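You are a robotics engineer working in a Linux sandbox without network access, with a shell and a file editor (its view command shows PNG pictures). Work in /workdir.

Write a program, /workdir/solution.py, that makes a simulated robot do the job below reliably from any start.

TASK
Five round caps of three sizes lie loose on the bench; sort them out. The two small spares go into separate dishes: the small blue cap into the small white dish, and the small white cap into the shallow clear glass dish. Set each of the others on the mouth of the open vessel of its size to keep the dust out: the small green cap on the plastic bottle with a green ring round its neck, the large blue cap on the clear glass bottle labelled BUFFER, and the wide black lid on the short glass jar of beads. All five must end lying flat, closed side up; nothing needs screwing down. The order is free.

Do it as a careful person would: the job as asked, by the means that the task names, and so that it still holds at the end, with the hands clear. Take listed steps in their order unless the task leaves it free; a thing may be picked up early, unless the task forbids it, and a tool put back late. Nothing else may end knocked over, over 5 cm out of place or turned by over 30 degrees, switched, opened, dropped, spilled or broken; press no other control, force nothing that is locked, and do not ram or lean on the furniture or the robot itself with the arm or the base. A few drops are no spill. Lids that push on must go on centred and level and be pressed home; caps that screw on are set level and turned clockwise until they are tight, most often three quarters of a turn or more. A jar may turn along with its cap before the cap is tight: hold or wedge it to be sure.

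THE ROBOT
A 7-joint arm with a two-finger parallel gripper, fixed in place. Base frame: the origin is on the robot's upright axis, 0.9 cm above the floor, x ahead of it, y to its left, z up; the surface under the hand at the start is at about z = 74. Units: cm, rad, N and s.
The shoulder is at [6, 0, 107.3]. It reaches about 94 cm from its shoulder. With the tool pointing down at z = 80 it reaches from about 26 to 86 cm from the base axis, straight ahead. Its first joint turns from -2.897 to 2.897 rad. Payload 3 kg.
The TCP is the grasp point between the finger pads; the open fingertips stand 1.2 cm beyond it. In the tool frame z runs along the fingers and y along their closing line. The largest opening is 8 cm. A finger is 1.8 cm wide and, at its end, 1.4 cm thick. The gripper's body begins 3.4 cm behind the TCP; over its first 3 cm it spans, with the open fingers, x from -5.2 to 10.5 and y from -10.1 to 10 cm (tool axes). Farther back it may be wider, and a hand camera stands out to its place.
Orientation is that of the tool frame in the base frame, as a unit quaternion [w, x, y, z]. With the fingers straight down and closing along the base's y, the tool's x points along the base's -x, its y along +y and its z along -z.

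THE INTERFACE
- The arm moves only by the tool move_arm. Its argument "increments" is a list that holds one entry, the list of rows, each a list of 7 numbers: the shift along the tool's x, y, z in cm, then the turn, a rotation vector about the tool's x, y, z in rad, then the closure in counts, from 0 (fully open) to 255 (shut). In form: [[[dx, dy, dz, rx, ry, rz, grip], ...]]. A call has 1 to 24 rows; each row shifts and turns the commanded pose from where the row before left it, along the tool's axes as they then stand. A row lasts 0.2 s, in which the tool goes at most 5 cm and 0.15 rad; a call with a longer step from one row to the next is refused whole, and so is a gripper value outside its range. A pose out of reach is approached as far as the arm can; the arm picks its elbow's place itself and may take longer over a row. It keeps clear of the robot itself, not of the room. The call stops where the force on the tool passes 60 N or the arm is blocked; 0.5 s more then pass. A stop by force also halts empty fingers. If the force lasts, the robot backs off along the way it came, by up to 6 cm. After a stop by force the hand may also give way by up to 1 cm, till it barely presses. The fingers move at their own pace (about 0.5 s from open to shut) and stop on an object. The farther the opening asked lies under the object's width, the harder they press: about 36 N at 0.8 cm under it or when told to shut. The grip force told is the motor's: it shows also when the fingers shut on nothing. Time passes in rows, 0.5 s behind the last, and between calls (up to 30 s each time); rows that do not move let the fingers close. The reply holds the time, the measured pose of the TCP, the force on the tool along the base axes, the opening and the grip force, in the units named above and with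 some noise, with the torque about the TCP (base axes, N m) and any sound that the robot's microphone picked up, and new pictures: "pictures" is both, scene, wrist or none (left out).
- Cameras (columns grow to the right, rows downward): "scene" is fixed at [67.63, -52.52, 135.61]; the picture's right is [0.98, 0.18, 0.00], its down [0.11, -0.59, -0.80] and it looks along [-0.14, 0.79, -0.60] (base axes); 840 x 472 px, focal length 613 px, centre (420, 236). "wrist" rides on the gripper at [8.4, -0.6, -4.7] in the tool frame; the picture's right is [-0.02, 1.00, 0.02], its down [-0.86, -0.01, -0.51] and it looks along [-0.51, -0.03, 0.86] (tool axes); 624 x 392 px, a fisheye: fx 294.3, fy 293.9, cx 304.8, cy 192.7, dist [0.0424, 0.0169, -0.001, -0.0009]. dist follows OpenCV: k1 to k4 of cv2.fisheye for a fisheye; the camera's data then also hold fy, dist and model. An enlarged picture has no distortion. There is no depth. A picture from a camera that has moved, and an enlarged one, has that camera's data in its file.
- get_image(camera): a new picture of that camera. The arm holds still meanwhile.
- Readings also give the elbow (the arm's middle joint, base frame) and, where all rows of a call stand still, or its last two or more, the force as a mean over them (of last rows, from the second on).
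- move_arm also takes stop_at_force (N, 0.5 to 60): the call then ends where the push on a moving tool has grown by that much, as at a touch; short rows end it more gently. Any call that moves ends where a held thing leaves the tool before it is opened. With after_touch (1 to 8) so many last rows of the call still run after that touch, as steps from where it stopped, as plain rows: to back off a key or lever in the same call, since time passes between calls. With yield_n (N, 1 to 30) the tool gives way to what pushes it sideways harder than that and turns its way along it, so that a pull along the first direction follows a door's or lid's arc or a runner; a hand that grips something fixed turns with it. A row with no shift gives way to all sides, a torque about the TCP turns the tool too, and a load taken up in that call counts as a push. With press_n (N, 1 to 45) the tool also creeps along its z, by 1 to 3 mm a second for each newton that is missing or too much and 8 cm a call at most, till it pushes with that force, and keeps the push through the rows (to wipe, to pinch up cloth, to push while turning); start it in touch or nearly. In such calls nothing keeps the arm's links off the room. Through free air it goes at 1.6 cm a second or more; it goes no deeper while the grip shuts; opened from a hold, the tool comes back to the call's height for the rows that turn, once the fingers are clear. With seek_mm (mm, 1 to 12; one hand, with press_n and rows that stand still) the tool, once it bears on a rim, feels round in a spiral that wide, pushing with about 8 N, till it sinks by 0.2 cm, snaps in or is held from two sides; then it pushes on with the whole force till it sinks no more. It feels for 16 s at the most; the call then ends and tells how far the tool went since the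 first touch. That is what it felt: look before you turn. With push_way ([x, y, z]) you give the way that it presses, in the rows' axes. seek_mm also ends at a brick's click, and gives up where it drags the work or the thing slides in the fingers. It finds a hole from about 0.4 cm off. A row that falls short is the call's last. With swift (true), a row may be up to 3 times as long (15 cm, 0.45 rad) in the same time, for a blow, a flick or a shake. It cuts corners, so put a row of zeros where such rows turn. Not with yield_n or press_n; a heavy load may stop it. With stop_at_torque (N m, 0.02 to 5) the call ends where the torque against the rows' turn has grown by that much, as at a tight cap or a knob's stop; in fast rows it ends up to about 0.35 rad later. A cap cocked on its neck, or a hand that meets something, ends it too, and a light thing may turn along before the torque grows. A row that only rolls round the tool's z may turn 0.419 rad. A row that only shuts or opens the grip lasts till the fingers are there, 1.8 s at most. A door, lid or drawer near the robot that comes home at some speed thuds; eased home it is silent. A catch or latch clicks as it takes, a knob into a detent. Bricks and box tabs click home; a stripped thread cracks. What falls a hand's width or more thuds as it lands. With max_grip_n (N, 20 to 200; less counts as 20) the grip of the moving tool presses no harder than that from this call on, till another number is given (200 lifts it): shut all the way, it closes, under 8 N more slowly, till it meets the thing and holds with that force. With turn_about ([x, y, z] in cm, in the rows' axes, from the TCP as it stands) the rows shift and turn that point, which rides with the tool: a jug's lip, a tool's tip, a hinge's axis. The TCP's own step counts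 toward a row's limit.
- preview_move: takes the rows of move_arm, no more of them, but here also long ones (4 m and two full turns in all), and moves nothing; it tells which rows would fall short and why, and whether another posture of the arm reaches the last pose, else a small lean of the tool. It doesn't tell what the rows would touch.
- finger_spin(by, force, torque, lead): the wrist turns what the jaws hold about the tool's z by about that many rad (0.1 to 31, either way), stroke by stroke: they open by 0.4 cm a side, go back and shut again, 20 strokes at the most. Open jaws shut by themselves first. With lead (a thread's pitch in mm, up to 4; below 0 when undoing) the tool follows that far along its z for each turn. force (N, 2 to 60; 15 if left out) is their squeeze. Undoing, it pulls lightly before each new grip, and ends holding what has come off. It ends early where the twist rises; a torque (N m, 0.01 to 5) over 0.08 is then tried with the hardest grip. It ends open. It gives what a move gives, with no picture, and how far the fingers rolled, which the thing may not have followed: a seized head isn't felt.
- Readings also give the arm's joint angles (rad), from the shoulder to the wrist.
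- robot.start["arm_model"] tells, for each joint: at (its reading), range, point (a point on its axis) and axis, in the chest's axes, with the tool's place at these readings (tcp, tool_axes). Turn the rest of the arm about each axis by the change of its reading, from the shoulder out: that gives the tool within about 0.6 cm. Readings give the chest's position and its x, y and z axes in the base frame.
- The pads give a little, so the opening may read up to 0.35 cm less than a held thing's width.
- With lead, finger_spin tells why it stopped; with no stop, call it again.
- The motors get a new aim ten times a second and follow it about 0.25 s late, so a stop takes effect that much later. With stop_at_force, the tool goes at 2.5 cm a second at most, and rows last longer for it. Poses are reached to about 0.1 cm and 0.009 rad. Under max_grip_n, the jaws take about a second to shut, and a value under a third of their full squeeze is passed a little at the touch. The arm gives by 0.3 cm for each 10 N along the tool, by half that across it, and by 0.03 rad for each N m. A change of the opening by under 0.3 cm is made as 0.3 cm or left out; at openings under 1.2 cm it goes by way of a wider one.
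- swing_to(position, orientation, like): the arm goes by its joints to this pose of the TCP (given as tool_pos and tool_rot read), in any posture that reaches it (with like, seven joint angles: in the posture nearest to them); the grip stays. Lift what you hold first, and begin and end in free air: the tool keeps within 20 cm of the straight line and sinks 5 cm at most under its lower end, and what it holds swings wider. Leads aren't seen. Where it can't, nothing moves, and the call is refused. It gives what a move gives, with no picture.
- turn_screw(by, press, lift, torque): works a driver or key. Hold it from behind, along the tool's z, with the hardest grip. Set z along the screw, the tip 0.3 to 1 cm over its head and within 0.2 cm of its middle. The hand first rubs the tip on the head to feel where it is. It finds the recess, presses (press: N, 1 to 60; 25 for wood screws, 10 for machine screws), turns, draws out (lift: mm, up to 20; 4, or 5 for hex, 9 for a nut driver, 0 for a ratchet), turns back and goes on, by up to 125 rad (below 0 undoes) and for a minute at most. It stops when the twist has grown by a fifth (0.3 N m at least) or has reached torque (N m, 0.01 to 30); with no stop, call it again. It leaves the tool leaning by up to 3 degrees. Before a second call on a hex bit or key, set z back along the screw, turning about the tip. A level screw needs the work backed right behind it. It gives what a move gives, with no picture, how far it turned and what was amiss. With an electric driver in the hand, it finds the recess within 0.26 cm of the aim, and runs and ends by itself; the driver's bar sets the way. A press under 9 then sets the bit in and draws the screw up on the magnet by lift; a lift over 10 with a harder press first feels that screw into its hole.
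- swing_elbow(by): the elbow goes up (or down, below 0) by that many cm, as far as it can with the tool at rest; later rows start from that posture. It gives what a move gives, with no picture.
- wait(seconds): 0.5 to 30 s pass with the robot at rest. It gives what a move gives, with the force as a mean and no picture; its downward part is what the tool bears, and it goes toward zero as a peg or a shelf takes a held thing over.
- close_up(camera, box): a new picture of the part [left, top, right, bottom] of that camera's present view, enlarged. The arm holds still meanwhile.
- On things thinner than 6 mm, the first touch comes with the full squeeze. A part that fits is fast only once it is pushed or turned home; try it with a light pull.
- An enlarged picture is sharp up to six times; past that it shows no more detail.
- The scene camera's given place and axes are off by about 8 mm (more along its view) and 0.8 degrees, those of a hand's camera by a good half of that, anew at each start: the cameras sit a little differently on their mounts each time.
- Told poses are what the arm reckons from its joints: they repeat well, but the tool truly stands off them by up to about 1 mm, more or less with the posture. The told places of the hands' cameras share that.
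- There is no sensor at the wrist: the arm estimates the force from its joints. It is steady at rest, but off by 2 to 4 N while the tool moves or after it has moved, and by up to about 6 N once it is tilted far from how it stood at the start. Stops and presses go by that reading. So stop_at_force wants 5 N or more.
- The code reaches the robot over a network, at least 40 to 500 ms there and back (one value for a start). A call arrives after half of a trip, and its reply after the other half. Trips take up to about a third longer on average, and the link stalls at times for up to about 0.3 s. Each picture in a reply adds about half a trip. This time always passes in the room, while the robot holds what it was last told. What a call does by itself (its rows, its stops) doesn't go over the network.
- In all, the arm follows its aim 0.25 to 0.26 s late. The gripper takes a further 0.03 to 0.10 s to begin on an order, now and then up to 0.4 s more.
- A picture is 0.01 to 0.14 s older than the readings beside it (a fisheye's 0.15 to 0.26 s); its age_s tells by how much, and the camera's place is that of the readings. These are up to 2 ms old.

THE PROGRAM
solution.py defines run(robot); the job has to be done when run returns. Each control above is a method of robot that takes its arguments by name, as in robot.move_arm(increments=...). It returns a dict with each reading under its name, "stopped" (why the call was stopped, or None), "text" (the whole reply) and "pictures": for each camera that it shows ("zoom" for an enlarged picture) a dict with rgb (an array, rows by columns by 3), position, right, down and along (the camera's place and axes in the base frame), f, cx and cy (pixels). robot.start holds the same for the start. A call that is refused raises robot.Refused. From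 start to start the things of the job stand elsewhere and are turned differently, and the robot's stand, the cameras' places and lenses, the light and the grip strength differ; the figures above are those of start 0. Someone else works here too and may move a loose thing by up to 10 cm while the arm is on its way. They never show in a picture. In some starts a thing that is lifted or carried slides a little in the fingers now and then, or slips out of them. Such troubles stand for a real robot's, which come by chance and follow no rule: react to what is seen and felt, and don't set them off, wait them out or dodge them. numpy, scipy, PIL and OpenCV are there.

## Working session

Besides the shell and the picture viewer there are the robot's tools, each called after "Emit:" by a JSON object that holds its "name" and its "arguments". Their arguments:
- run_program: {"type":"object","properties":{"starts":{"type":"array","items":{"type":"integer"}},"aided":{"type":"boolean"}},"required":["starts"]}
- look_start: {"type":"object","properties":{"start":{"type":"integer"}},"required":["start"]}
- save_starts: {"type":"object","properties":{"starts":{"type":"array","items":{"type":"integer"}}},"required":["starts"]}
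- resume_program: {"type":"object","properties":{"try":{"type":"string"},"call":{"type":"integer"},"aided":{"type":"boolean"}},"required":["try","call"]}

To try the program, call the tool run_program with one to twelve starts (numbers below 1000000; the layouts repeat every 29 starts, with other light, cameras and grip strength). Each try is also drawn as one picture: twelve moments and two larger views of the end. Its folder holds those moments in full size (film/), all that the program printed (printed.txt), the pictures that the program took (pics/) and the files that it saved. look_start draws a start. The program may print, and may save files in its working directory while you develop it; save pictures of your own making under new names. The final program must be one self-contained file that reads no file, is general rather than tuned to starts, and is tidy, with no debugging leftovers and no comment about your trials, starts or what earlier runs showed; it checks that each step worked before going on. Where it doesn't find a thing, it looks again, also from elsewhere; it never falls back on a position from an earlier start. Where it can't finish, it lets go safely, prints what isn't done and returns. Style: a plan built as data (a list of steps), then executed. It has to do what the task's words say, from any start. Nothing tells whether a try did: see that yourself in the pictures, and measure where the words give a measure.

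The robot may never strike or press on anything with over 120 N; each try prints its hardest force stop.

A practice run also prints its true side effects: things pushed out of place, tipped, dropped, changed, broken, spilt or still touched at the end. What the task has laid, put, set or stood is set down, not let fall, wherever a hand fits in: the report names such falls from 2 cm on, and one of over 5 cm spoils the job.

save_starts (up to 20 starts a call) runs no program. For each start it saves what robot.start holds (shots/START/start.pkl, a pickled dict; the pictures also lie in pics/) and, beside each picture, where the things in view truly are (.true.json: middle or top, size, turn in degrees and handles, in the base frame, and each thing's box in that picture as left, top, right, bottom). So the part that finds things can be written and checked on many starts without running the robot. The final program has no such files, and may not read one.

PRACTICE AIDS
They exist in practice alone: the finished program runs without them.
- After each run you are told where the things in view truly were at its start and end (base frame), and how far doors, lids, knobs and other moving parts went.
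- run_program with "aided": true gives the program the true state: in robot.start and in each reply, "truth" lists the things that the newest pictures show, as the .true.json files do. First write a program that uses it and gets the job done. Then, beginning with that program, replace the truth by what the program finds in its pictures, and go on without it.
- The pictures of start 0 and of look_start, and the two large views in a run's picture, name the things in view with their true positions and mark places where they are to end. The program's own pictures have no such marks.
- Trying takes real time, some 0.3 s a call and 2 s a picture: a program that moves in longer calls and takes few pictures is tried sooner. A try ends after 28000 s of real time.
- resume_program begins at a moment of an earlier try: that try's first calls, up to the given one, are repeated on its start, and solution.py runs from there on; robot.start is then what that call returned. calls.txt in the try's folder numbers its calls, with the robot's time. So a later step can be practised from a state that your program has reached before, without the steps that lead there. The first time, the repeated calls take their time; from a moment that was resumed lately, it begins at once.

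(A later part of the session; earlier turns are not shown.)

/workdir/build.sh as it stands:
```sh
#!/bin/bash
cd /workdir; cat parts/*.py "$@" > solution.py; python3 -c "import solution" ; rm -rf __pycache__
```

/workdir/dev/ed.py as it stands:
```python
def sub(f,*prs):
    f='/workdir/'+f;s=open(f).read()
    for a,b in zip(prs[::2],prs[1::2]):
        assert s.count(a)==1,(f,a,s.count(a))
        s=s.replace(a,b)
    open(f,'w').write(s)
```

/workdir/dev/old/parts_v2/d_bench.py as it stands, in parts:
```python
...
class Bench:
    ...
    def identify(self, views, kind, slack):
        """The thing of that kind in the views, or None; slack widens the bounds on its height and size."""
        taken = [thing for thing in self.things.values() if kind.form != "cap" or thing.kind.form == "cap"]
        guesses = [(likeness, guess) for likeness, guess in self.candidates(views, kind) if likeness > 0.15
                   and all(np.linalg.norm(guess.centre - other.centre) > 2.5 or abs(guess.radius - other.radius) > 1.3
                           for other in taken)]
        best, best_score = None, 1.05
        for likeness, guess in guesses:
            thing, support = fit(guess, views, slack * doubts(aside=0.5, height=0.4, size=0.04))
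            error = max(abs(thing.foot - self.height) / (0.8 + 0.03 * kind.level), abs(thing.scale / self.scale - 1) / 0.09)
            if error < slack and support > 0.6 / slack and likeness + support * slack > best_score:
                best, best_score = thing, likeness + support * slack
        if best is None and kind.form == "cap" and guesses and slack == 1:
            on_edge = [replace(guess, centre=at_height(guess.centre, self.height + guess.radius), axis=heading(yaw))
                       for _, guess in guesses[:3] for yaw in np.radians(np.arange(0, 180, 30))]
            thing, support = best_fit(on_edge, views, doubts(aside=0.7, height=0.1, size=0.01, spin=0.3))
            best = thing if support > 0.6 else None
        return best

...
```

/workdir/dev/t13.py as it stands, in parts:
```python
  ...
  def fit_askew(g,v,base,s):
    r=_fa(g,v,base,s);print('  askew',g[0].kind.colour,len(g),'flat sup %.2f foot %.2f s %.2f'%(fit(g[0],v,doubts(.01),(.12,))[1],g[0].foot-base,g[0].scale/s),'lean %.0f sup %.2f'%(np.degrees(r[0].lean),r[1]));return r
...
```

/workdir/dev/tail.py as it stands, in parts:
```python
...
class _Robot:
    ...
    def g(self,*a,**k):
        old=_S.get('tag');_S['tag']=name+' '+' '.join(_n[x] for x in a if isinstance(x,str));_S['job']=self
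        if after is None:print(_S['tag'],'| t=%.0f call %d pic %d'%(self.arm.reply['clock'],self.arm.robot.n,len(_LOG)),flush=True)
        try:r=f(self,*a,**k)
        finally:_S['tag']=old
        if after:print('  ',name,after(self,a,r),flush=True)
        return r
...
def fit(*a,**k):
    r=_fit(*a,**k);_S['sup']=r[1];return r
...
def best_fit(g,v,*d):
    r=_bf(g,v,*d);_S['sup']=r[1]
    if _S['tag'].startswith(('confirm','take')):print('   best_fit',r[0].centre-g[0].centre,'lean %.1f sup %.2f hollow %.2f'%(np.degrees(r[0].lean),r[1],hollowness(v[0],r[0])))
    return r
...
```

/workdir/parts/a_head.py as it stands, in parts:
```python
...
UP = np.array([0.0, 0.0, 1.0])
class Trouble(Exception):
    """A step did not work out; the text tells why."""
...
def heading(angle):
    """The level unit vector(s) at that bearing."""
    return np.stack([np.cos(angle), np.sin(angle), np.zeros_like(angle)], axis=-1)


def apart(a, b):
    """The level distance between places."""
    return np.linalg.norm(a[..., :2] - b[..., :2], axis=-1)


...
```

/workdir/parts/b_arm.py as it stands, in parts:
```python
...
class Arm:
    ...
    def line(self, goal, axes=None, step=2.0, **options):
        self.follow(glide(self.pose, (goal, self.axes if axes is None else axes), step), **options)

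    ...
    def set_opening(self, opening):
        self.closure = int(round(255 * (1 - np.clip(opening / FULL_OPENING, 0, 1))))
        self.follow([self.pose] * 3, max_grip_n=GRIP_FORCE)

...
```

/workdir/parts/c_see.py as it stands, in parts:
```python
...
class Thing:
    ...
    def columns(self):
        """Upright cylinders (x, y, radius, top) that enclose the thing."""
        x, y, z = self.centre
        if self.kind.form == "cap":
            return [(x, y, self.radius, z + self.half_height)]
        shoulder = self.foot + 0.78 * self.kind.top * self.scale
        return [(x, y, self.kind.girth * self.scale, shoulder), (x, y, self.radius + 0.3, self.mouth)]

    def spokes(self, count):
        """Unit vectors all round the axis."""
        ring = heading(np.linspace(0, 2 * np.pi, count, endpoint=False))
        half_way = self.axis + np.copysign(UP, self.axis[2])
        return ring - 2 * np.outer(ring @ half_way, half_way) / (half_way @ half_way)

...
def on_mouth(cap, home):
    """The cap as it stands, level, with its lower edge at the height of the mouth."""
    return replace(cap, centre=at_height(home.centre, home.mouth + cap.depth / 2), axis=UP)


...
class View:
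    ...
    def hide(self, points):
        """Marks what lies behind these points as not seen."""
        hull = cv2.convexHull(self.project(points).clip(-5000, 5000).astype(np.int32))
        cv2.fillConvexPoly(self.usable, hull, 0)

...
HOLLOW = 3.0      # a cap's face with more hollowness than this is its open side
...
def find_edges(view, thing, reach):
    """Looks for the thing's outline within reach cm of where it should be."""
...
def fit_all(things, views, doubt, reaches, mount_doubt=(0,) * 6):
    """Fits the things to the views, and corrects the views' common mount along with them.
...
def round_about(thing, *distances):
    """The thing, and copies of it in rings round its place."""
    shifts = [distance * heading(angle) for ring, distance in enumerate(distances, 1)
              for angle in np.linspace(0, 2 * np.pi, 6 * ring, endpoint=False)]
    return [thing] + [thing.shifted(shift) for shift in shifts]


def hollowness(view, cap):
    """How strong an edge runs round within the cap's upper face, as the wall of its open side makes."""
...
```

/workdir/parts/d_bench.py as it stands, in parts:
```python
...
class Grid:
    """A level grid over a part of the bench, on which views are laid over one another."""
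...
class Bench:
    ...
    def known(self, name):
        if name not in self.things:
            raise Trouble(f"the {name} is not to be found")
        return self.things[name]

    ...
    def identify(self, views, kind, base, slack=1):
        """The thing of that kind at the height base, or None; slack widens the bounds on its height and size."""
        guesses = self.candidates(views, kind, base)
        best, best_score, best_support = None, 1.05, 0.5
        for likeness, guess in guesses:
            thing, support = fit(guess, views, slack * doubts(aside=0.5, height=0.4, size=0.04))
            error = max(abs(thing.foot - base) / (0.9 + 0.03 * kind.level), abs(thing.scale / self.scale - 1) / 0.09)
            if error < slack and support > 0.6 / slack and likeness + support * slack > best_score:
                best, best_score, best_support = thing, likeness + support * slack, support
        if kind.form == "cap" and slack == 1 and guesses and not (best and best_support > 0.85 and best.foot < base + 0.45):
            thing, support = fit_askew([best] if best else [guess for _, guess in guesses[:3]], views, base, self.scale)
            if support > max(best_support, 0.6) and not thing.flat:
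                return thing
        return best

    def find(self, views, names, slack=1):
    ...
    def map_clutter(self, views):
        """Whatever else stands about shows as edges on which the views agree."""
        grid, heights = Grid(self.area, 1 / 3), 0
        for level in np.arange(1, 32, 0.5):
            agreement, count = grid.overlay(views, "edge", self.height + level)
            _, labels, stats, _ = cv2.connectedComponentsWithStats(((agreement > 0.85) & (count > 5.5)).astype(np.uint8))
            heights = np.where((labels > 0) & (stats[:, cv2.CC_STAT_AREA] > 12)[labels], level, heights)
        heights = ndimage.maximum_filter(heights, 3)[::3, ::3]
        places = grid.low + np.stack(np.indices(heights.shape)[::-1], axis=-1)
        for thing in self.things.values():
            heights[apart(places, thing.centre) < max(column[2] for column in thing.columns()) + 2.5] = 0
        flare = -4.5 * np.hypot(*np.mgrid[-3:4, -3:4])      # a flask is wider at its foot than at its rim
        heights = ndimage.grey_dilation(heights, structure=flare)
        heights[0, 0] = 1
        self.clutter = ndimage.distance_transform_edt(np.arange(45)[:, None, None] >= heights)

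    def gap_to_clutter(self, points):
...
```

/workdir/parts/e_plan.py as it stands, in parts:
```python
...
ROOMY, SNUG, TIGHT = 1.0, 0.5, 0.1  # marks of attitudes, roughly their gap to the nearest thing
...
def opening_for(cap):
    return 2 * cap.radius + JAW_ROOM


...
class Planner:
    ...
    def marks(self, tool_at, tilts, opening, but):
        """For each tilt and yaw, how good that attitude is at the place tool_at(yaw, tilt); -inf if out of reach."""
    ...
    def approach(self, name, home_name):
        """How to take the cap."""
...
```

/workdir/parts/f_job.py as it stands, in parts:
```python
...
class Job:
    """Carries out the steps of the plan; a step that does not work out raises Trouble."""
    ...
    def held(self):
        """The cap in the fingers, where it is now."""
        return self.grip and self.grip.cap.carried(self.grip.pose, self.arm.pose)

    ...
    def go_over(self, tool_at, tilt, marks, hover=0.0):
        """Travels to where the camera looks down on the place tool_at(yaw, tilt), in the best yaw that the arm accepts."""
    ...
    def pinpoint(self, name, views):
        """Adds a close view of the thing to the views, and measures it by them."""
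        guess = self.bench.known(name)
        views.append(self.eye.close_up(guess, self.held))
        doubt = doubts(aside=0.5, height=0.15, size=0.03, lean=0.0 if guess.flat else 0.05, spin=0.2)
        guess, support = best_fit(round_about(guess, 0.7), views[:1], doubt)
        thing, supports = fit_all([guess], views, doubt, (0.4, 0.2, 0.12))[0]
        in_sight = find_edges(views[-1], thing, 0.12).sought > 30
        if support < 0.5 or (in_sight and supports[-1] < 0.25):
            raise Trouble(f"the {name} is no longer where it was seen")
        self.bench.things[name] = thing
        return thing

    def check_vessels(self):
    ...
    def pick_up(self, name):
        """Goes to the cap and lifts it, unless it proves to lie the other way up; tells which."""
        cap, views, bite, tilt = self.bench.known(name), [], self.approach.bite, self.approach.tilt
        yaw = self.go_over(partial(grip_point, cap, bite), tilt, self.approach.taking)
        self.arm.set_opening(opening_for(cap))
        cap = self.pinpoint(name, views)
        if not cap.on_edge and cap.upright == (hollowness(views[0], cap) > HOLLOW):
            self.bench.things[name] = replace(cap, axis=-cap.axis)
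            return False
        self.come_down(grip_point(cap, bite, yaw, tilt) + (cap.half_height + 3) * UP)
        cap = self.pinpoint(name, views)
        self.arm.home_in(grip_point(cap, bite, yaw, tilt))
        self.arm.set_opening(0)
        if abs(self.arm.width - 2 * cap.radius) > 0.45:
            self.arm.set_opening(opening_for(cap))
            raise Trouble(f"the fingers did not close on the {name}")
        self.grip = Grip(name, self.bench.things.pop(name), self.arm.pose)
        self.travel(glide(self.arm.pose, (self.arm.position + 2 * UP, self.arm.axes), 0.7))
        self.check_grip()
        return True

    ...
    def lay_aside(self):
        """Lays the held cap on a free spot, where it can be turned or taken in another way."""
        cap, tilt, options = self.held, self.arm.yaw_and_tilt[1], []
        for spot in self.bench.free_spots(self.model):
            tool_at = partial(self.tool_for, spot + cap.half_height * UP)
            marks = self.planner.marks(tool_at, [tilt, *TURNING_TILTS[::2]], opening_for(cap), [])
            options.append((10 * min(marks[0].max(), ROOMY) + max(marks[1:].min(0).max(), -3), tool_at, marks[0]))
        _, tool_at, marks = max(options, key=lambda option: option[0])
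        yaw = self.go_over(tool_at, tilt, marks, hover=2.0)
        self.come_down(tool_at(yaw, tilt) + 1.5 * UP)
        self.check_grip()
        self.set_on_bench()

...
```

View /workdir/dev/m1.png

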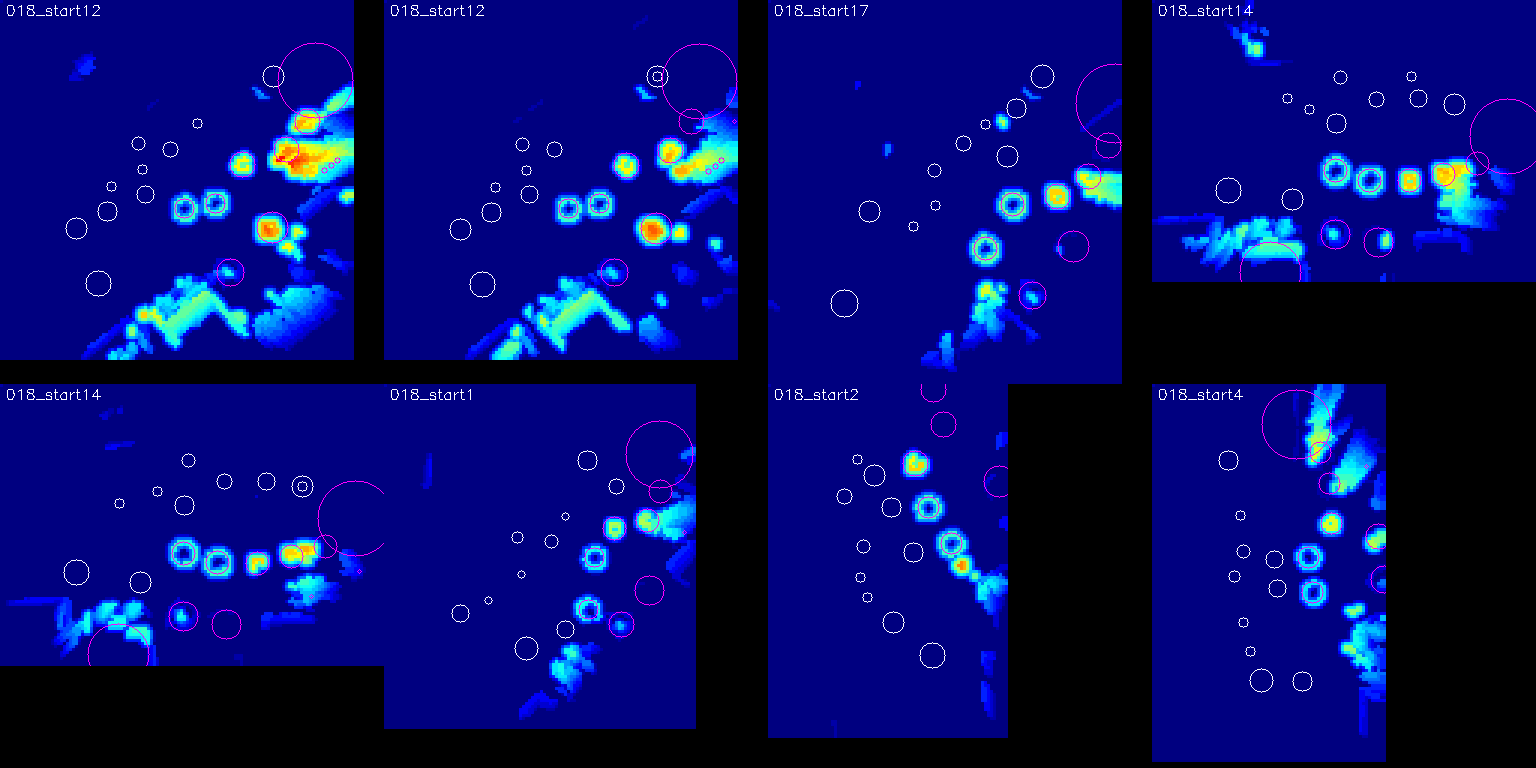

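```bash
cd /workdir && cat > /tmp/e3.py <<'EOF'
import sys;sys.path.insert(0,'/workdir/dev')
from ed import sub
sub('parts/d_bench.py','''        best, best_score, best_support = None, 1.05, 0.5
''','''        best, best_score = None, 1.05
''','''                best, best_score, best_support = thing, likeness + support * slack, support
        if kind.form == "cap" and slack == 1 and guesses and not (best and best_support > 0.85 and best.foot < base + 0.45):
            thing, support = fit_askew([best] if best else [guess for _, guess in guesses[:3]], views, base, self.scale)
            if support > max(best_support, 0.6) and not thing.flat:
                return thing
        return best
''','''                best, best_score = thing, likeness + support * slack
        if best is None and kind.form == "cap" and slack == 1 and guesses:
            thing, support = fit_askew([guess for _, guess in guesses[:3]], views, base, self.scale)
            best = thing if support > 0.65 and not thing.flat else None
        return best
''','''        grid, heights = Grid(self.area, 1 / 3), 0
''','''        for thing in self.things.values():
            hull = np.vstack([(x, y, z) + radius * thing.spokes(24)
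                              for x, y, radius, top in thing.columns() for z in (thing.foot, top)])
            for view in views:
                view.hide(hull)
        grid, heights = Grid(self.area, 1 / 3), 0
''')
sub('parts/f_job.py','''        guess, support = best_fit(round_about(guess, 0.7), views[:1], doubt)
        thing, supports = fit_all([guess], views, doubt, (0.4, 0.2, 0.12))[0]
        in_sight = find_edges(views[-1], thing, 0.12).sought > 30
        if support < 0.5 or (in_sight and supports[-1] < 0.25):
            raise Trouble(f"the {name} is no longer where it was seen")
        self.bench.things[name] = thing
        return thing
''','''        thing, support = best_fit(round_about(guess, 0.7), views[:1], doubt)
        if guess.kind.form == "cap" and len(views) == 1 and support < 0.75:
            askew, askew_support = fit_askew([guess], views, max(self.bench.height, guess.foot - 0.5), self.bench.scale)
            if askew_support > max(support + 0.15, 0.6):
                thing, support = askew, askew_support
        in_sight = find_edges(views[-1], thing, 0.3).sought > 30
        if support < 0.5 or (in_sight and fit(thing, views[-1:], doubt, (0.3, 0.2, 0.12))[1] < 0.35):
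            raise Trouble(f"the {name} is no longer where it was seen")
        self.bench.things[name], _ = fit(thing, views, doubt, (0.4, 0.2, 0.12))
        return self.bench.things[name]
''','''        """Goes to the cap and lifts it, unless it proves to lie the other way up; tells which."""
        cap, views, bite, tilt = self.bench.known(name), [], self.approach.bite, self.approach.tilt
        yaw = self.go_over(partial(grip_point, cap, bite), tilt, self.approach.taking)
        self.arm.set_opening(opening_for(cap))
        cap = self.pinpoint(name, views)
        if not cap.on_edge and cap.upright == (hollowness(views[0], cap) > HOLLOW):
            self.bench.things[name] = replace(cap, axis=-cap.axis)
            return False
''','''        """Goes to the cap and lifts it, unless it proves to lie otherwise than thought; tells which."""
        thought, views, bite, tilt = self.bench.known(name), [], self.approach.bite, self.approach.tilt
        yaw = self.go_over(partial(grip_point, thought, bite), tilt, self.approach.taking)
        self.arm.set_opening(opening_for(thought))
        cap = self.pinpoint(name, views)
        if not cap.on_edge and cap.upright == (hollowness(views[0], cap) > HOLLOW):
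            cap = self.bench.things[name] = replace(cap, axis=-cap.axis)
        if cap.axis @ thought.axis < np.cos(0.2):
            return False
''','''            options.append((10 * min(marks[0].max(), ROOMY) + max(marks[1:].min(0).max(), -3), tool_at, marks[0]))
''','''            merit = 10 * min(marks[0].max(), ROOMY) + max(marks[1:].min(0).max(), -3) - 0.02 * apart(spot, cap.centre)
            options.append((merit, tool_at, marks[0]))
''')
EOF
python3 /tmp/e3.py; cd dev; python3 t13.py 018_start12 018_start17 018_start14 018_start1 018_start2 018_start4 | cut -c1-50
cat > x5.py <<'EOF'


# ---- experiment: misplace caps on purpose once, to exercise the recoveries
_done=set();_seat=Job.seat;_rng=np.random.default_rng()
def _misseat(self,home):
    n=_n[self.grip.name]
    if n in _done:return _seat(self,home)
    _done.add(n);d={'white':_rng.uniform(2.8,4.6),'lid':_rng.uniform(.3,.9),'large':_rng.uniform(.3,.8),'green':_rng.uniform(.3,.6)}[n]
    rim=self.arm.position+on_mouth(self.held,home).centre-self.held.centre+d*heading(_rng.uniform(0,6.28))
    self.arm.line(rim+1.5*UP);self.arm.line(rim+.6*UP);print('   MISPLACED',n,'%.2f'%d)
Job.seat=_misseat
EOF
cd ..; ./build.sh dev/tail.py dev/x5.py
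```

```text
018_start12 green:0.0/0.85 blue:0.1/0.83 large:0.1
018_start12 green:0.0/0.89 blue:0.0/0.88 large:0.0
018_start17 green:0.2/0.93 blue:0.2/0.89 large:0.1
018_start14 green:0.1/0.97 blue:0.0/0.95 large:0.0
018_start14 green:0.1/0.94 blue:0.0/0.90 large:0.0
018_start1 green:0.1/0.97 blue:0.1/1.00 large:0.1/
018_start2 green:0.1/0.94 blue:0.2/0.83 large:0.1/
018_start4 green:0.1/0.98 blue:0.1/0.98 large:0.1/
```

View /workdir/dev/m1.png

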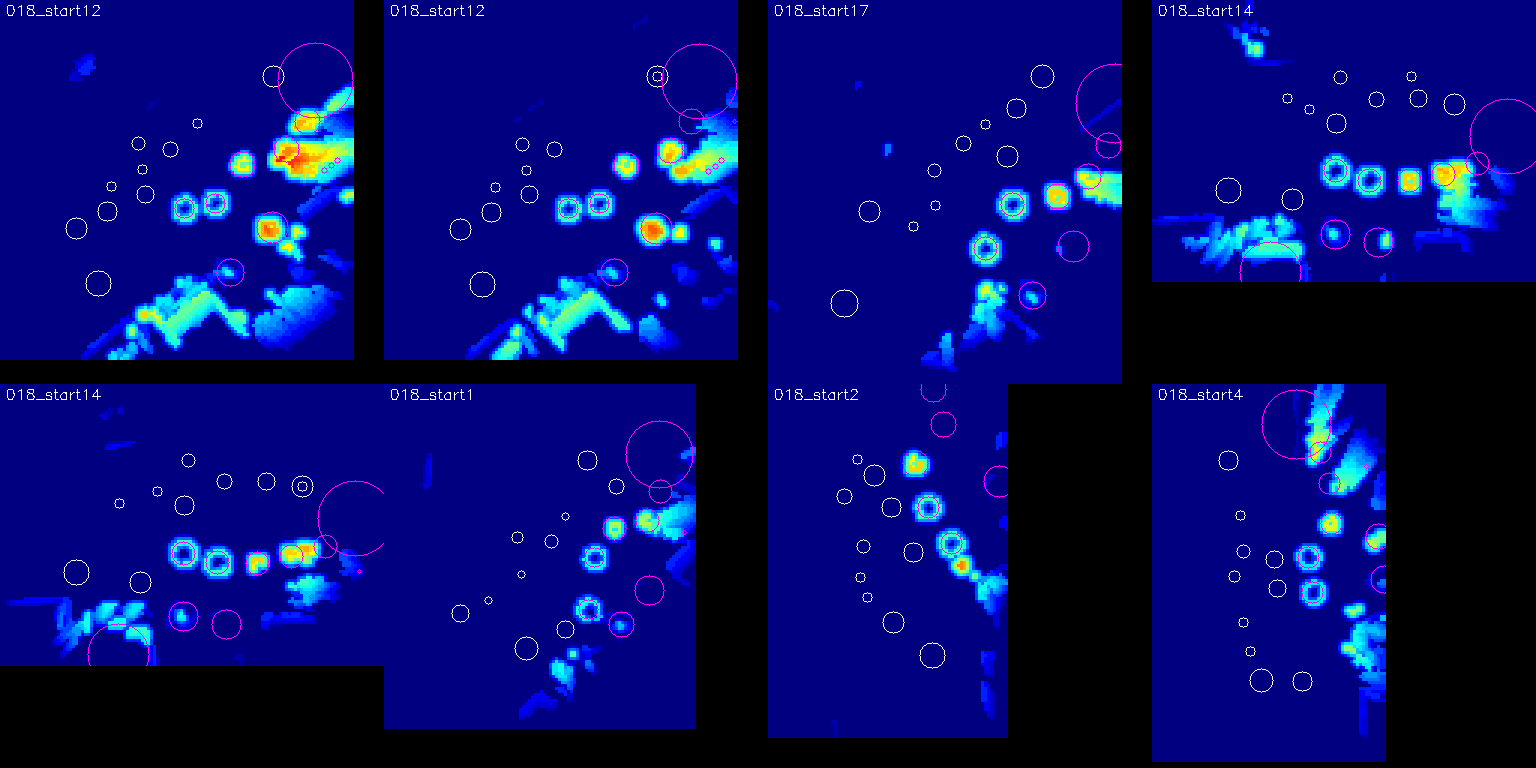

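```bash
cd /workdir && python3 - <<'EOF'
import sys;sys.path.insert(0,'/workdir/dev')
from ed import sub
sub('parts/d_bench.py','''        for thing in self.things.values():
            hull = np.vstack([(x, y, z) + radius * thing.spokes(24)
                              for x, y, radius, top in thing.columns() for z in (thing.foot, top)])
            for view in views:
                view.hide(hull)
''','')
EOF
./build.sh dev/tail.py dev/x5.py
```

```text
(no output)
```

Emit:
{"name": "run_program", "arguments": {"starts": [11,16,18,19], "aided": true}}

```text
start 11: the program ran to its end; ended at 4995 s after 3449 calls; force stops 0; side effects: sample/cap was dropped, not set down; picture: runs/019_start11/film.png
truly, at the start (base frame, cm): bottle cap middle [57.6, 34.2, 76.4], turned -84.0 degrees; weighing dish middle [69.9, 24.9, 76.7], turned -21.0 degrees; bottle cap middle [23.7, 57.5, 76.4], turned -57.0 degrees; petri dish middle [15.1, 77.0, 76.3], turned 141.0 degrees; bottle cap middle [35.7, 54.7, 76.4], turned -1.0 degrees; sample bottle middle [27.1, 74.2, 83.1], turned 37.0 degrees; cap middle [38.5, 44.9, 76.9], turned -5.0 degrees; lab bottle middle [48.4, 52.4, 82.0], turned -41.0 degrees; jar lid middle [52.7, 45.0, 76.3], turned -84.0 degrees; bead jar middle [66.4, 38.3, 80.0], turned -70.0 degrees
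truly, at the end (base frame, cm): 
truly, parts that move: top bench drawer slides from 0 (shut) to 446 (open) mm: 0 at the start, 0 to 0 on the way, 0 at the end; stirrer plate heat dial turns from 270 (shut) to 0 (open) degrees: 270 at the start, 270 to 270 on the way, 270 at the end; stirrer plate stir dial turns from 0 (shut) to 180 (open) degrees: 0 at the start, 0 to 0 on the way, 0 at the end; left glassware cupboard door turns from 0 (shut) to 108 (open) degrees: 0 at the start, 0 to 0 on the way, 0 at the end; dial turns from 0 (shut) to 355 (open) degrees: 0 at the start, 0 to 0 on the way, 0 at the end; second bench drawer slides from 0 (shut) to 446 (open) mm: 0 at the start, 0 to 0 on the way, 0 at the end; third bench drawer slides from 0 (shut) to 446 (open) mm: 0 at the start, 0 to 0 on the way, 0 at the end; lab balance tare button slides from 0 (shut) to 2 (open) mm: -0 at the start, -0 to -0 on the way, -0 at the end
Step 'confirm black lid' failed: the black lid is not seen to lie flat and closed side up at the bead jar
Step 'confirm small green cap' failed: the small green cap is not seen to lie flat and closed side up at the plastic bottle
Step 'take black lid' failed: there is no room or reach for the hand
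Step 'take small green cap' failed: there is no room or reach for the hand
Step 'confirm small white cap' failed: the small white cap is not seen to lie flat and closed side up at the glass dish
Step 'take small white cap' failed: there is no room or reach for the hand
Not done: the small white cap is not on or in the glass dish; the small green cap is not on or in the plastic bottle

start 16: the program ran to its end; ended at 3493 s after 2795 calls; force stops 0; side effects: none; picture: runs/019_start16/film.png
truly, at the start (base frame, cm): bottle cap middle [60.4, -4.4, 74.8], turned -59.0 degrees; weighing dish middle [61.5, -30.1, 75.1], turned -137.0 degrees; bottle cap middle [63.1, 27.3, 74.8], turned -115.0 degrees; petri dish middle [52.1, 47.0, 74.7], turned 99.0 degrees; bottle cap middle [56.3, 24.0, 74.8], turned -112.0 degrees; sample bottle middle [83.1, 45.1, 81.4], turned -78.0 degrees; cap middle [63.8, 14.6, 75.3], turned -64.0 degrees; lab bottle middle [73.0, 32.3, 80.4], turned 162.0 degrees; jar lid middle [66.2, 6.3, 74.7], turned -109.0 degrees; bead jar middle [75.0, 5.5, 78.4], turned -170.0 degrees
truly, at the end (base frame, cm): bottle cap middle [61.5, -30.2, 75.2], turned -83.0 degrees; weighing dish middle [61.5, -30.1, 75.1], turned -137.0 degrees; bottle cap middle [52.0, 47.3, 75.2], turned -70.0 degrees; petri dish middle [51.9, 47.2, 74.7], turned 99.0 degrees; bottle cap middle [83.6, 45.3, 88.9], turned 163.0 degrees; sample bottle middle [83.1, 45.1, 81.4], turned -78.0 degrees; cap middle [73.0, 32.3, 86.4], turned -43.0 degrees; lab bottle middle [73.0, 32.3, 80.4], turned 162.0 degrees; jar lid middle [75.0, 5.5, 82.6], turned -5.0 degrees; bead jar middle [75.0, 5.5, 78.4], turned -170.0 degrees
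truly, parts that move: top bench drawer slides from 0 (shut) to 441 (open) mm: 0 at the start, 0 to 0 on the way, 0 at the end; stirrer plate heat dial turns from 270 (shut) to 0 (open) degrees: 270 at the start, 270 to 270 on the way, 270 at the end; stirrer plate stir dial turns from 0 (shut) to 180 (open) degrees: 0 at the start, 0 to 0 on the way, 0 at the end; dial turns from 0 (shut) to 355 (open) degrees: 0 at the start, 0 to 0 on the way, 0 at the end; lab balance tare button slides from 0 (shut) to 2 (open) mm: -0 at the start, -0 to -0 on the way, -0 at the end; lab balance side door slides from 0 (shut) to 100 (open) mm: 0 at the start, 0 to 0 on the way, 0 at the end
Step 'confirm small white cap' failed: the small white cap is not seen to lie flat and closed side up at the glass dish
Step 'confirm black lid' failed: the black lid is not seen to lie flat and closed side up at the bead jar
Step 'confirm large blue cap' failed: the large blue cap is not seen to lie flat and closed side up at the buffer bottle
Step 'confirm small green cap' failed: the small green cap is not seen to lie flat and closed side up at the plastic bottle
Step 'put small white cap' failed: the cap sits askew in the fingers
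Step 'take black lid' failed: stopped in row 7: the force on the tool changed by as much as was asked; the commanded pose now lies on the row's line, 
Not done: the small green cap is not on or in the plastic bottle

start 18: the program ran to its end; ended at 1495 s after 1001 calls; force stops 0; side effects: none; picture: runs/019_start18/film.png
truly, at the start (base frame, cm): bottle cap middle [57.8, 22.6, 85.2], turned -36.0 degrees; weighing dish middle [72.3, 14.5, 85.6], turned -38.0 degrees; bottle cap middle [27.3, 48.8, 85.2], turned 13.0 degrees; petri dish middle [13.9, 61.7, 85.1], turned 40.0 degrees; bottle cap middle [36.3, 47.6, 85.2], turned -86.0 degrees; sample bottle middle [37.1, 71.3, 92.6], turned 141.0 degrees; cap middle [37.3, 37.3, 85.7], turned -28.0 degrees; lab bottle middle [47.7, 46.4, 91.5], turned 155.0 degrees; jar lid middle [45.5, 35.5, 85.1], turned -35.0 degrees; bead jar middle [56.9, 37.0, 89.2], turned -5.0 degrees
truly, at the end (base frame, cm): bottle cap middle [72.2, 14.5, 85.6], turned -47.0 degrees; weighing dish middle [72.3, 14.5, 85.6], turned -38.0 degrees; bottle cap middle [14.5, 62.8, 85.6], turned 24.0 degrees; petri dish middle [13.9, 61.7, 85.1], turned 40.0 degrees; bottle cap middle [36.8, 71.3, 100.7], turned 176.0 degrees; sample bottle middle [36.8, 71.3, 92.6], turned 141.0 degrees; cap middle [47.7, 46.3, 98.3], turned -171.0 degrees; lab bottle middle [47.7, 46.3, 91.5], turned 155.0 degrees; jar lid middle [56.3, 37.4, 94.4], turned -91.0 degrees; bead jar middle [56.9, 37.0, 89.2], turned -5.0 degrees
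truly, parts that move: top bench drawer slides from 0 (shut) to 499 (open) mm: 0 at the start, 0 to 0 on the way, 0 at the end; stirrer plate heat dial turns from 270 (shut) to 0 (open) degrees: 270 at the start, 270 to 270 on the way, 270 at the end; stirrer plate stir dial turns from 0 (shut) to 180 (open) degrees: 0 at the start, 0 to 0 on the way, 0 at the end; dial turns from 0 (shut) to 355 (open) degrees: 0 at the start, 0 to 0 on the way, 0 at the end; second bench drawer slides from 0 (shut) to 499 (open) mm: 0 at the start, 0 to 0 on the way, 0 at the end; left glassware cupboard door turns from 0 (shut) to 108 (open) degrees: 0 at the start, 0 to 0 on the way, 0 at the end; lab balance tare button slides from 0 (shut) to 2 (open) mm: -0 at the start, -0 to -0 on the way, -0 at the end
Step 'confirm black lid' failed: the black lid is not seen to lie flat and closed side up at the bead jar
Step 'confirm large blue cap' failed: the large blue cap is not seen to lie flat and closed side up at the buffer bottle
Step 'confirm small green cap' failed: the small green cap is not seen to lie flat and closed side up at the plastic bottle
All five caps are sorted.

start 19: the program ran to its end; ended at 1872 s after 1256 calls; force stops 0; side effects: none; picture: runs/019_start19/film.png
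truly, at the start (base frame, cm): bottle cap middle [55.4, 25.5, 84.9], turned -52.0 degrees; weighing dish middle [73.5, 5.9, 85.3], turned 127.0 degrees; bottle cap middle [25.4, 63.3, 84.9], turned -70.0 degrees; petri dish middle [25.1, 81.5, 84.8], turned -57.0 degrees; bottle cap middle [34.7, 55.9, 84.9], turned -27.0 degrees; sample bottle middle [14.6, 64.7, 92.4], turned -72.0 degrees; cap middle [31.3, 44.8, 85.5], turned -22.0 degrees; lab bottle middle [45.0, 74.8, 91.2], turned 166.0 degrees; jar lid middle [44.6, 41.9, 84.9], turned 8.0 degrees; bead jar middle [51.6, 50.9, 89.0], turned -33.0 degrees
truly, at the end (base frame, cm): bottle cap middle [73.7, 6.0, 85.4], turned -76.0 degrees; weighing dish middle [73.5, 5.9, 85.3], turned 127.0 degrees; bottle cap middle [26.6, 81.3, 85.4], turned -49.0 degrees; petri dish middle [25.2, 81.5, 84.8], turned -57.0 degrees; bottle cap middle [14.7, 64.7, 100.5], turned 156.0 degrees; sample bottle middle [14.7, 64.7, 92.4], turned -72.0 degrees; cap middle [45.1, 74.9, 98.1], turned -176.0 degrees; lab bottle middle [45.1, 74.9, 91.2], turned 168.0 degrees; jar lid middle [51.6, 51.0, 93.8], turned -44.0 degrees; bead jar middle [51.6, 51.0, 89.0], turned -33.0 degrees
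truly, parts that move: top bench drawer slides from 0 (shut) to 499 (open) mm: 0 at the start, 0 to 0 on the way, 0 at the end; stirrer plate stir dial turns from 0 (shut) to 180 (open) degrees: 0 at the start, 0 to 0 on the way, 0 at the end; stirrer plate heat dial turns from 270 (shut) to 0 (open) degrees: 270 at the start, 270 to 270 on the way, 270 at the end; left glassware cupboard door turns from 0 (shut) to 108 (open) degrees: 0 at the start, 0 to 0 on the way, 0 at the end; dial turns from 0 (shut) to 355 (open) degrees: 0 at the start, 0 to 0 on the way, 0 at the end; second bench drawer slides from 0 (shut) to 499 (open) mm: 0 at the start, 0 to 0 on the way, 0 at the end; lab balance tare button slides from 0 (shut) to 2 (open) mm: -0 at the start, -0 to -0 on the way, -0 at the end
Step 'confirm black lid' failed: the black lid is not seen to lie flat and closed side up at the bead jar
Step 'confirm large blue cap' failed: the large blue cap is not seen to lie flat and closed side up at the buffer bottle
Step 'confirm small green cap' failed: the small green cap is not seen to lie flat and closed side up at the plastic bottle
Step 'take large blue cap' failed: the large blue cap is no longer where it was seen
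All five caps are sorted.
```

```bash
cd /workdir && cat > dev/g.sh <<'EOF'
#!/bin/bash
# lines of a run's log that concern one cap: g.sh RUN cap [maxlines]
awk -v c=$2 '/^(take|put|confirm)/{on=($2==c)} /^withdraw/{on=0} /^      /{if($1==c)print;next} /survey mount/{sub(/mount.*missing/,"missing");print;next} on' /workdir/runs/$1/out.txt | grep -vE "carry rows|let_go|clings False|go_over|^put|^confirm" | sed -e 's/the force on the tool changed by as much as was asked; the commanded pose now lies on the ro*/force/; s/ *cpu.*//; s/  */ /g' | cut -c1-140 | head -${3:-40}
EOF
chmod +x dev/g.sh; dev/g.sh 019_start11 white 30 | tail -n +8; echo ------; dev/g.sh 019_start11 lid 34 | tail -n +8; echo ------; dev/g.sh 019_start11 green 20 | tail -n +8
```

```text
 pinpoint petri [15.21 76.99 76.85] s=0.982 lean=0.0 err [ 0.11 -0.01] z -0.10 tilt 0 sup [0.99] pic 39
 pinpoint petri [15.21 76.99 76.98] s=0.975 lean=0.0 err [ 0.11 -0.01] z 0.02 tilt 0 sup [0.99 0.55] pic 40
 MISPLACED white 3.06
 best_fit [ 0.41 -2.02 0.3 ] lean 3.2 sup 0.66 hollow 0.18
 survey missing []
 white [15.9 73.97 78.35] s=1.000 lean=0.1 err [ 0.4 -0.93] z 1.15 tilt 18
 best_fit [ 0.41 -2.03 0.35] lean 3.7 sup 0.66 hollow 0.14
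 survey missing []
 white [15.9 73.97 78.35] s=1.000 lean=0.1 err [ 0.4 -0.93] z 1.15 tilt 18
 survey missing []
 white [15.9 73.97 78.35] s=1.000 lean=0.1 err [ 0.4 -0.93] z 1.15 tilt 18
 best_fit [ 0.43 -2.11 0.68] lean 9.4 sup 0.81 hollow 0.29
Step 'confirm small white cap' failed: the small white cap is not seen to lie flat and closed side up at the glass dish
 survey missing []
 white [15.59 74.89 77.29] s=0.986 lean=15.7 err [ 0.09 -0.01] z 0.09 tilt 18
take white petri | t=1318 call 906 pic 223
Step 'take small white cap' failed: there is no room or reach for the hand
 survey missing []
 white [15.59 74.9 77.28] s=0.991 lean=15.9 err [0.09 0. ] z 0.08 tilt 18
 survey missing []
 white [15.6 74.89 77.27] s=0.992 lean=15.8 err [ 0.1 -0.01] z 0.07 tilt 18
 survey missing []
 white [15.6 74.9 77.26] s=0.994 lean=15.6 err [0.1 0. ] z 0.06 tilt 18
------
 pinpoint jar [66.45 38.3 82.92] s=1.002 lean=0.0 err [ 0.05 -0. ] z -0.02 tilt 0 sup [1.] pic 48
 pinpoint jar [66.44 38.29 82.97] s=0.999 lean=0.0 err [ 0.04 -0.01] z 0.01 tilt 0 sup [0.99 0.84] pic 49
 MISPLACED lid 0.64
 best_fit [ 0.25 -0.63 0.15] lean 0.6 sup 0.85 hollow 0.48
Step 'confirm black lid' failed: the black lid is not seen to lie flat and closed side up at the bead jar
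 survey missing []
 lid [66.68 37.6 84.65] s=0.986 lean=0.0 err [-0.02 0. ] z 0.05 tilt 24
 survey missing []
 lid [ 37.79 104.45 78.04] s=0.998 lean=87.0 err [-28.91 66.85] z -6.56 tilt 24
take lid jar | t=934 call 639 pic 157
Step 'take black lid' failed: there is no room or reach for the hand
 survey missing []
 lid [107.59 44.46 78.22] s=0.995 lean=87.1 err [40.89 6.86] z -6.38 tilt 24
 survey missing []
 lid [66.68 37.62 84.62] s=0.989 lean=0.0 err [-0.02 0.02] z 0.02 tilt 24
take lid jar | t=1318 call 906 pic 223
 survey missing []
 lid [108.21 44.65 77.26] s=0.996 lean=34.1 err [41.51 7.05] z -7.34 tilt 24
Step 'take black lid' failed: there is no room or reach for the hand
 survey missing []
 lid [ 37.74 104.41 78.06] s=0.999 lean=88.6 err [-28.96 66.81] z -6.54 tilt 24
 survey missing []
 lid [66.7 37.62 84.62] s=0.985 lean=0.0 err [0. 0.02] z 0.02 tilt 24
take lid jar | t=1945 call 1339 pic 330
 survey missing []
 lid [ 37.65 104.45 78.08] s=0.998 lean=89.2 err [-29.05 66.85] z -6.52 tilt 24
Step 'take black lid' failed: there is no room or reach for the hand
------
 pinpoint green [35.74 54.64 76.42] s=0.997 lean=0.0 err [ 0.04 -0.06] z 0.02 tilt 0 sup [1. 0.97] pic 105 hollow 0.29
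 check_grip green [35.75 54.6 78.41] s=0.997 lean=0.0 err [-0.05 0. ] z 0.01 tilt 0 local [-0.19 -0.03 1.03] w 3.28 sup 1.00 pic 106
 pinpoint sample [27.18 74.14 88.91] s=1.000 lean=0.0 err [ 0.08 -0.06] z -0.06 tilt 0 sup [0.99] pic 108
 pinpoint sample [27.18 74.15 88.96] s=0.997 lean=0.0 err [ 0.08 -0.05] z -0.02 tilt 0 sup [1. 1.] pic 109
 MISPLACED green 0.56
 best_fit [ 0.28 -0.3 -0.01] lean 0.2 sup 0.26 hollow 2.33
Step 'confirm small green cap' failed: the small green cap is not seen to lie flat and closed side up at the plastic bottle
 survey missing []
 green [38.92 93.32 76.56] s=0.969 lean=0.0 err [ 0.12 -0.08] z -0.04 tilt 173
take green sample | t=934 call 639 pic 157
 survey missing []
 green [38.91 93.34 76.56] s=0.968 lean=0.0 err [ 0.11 -0.06] z -0.04 tilt 173
Step 'take small green cap' failed: there is no room or reach for the hand
```

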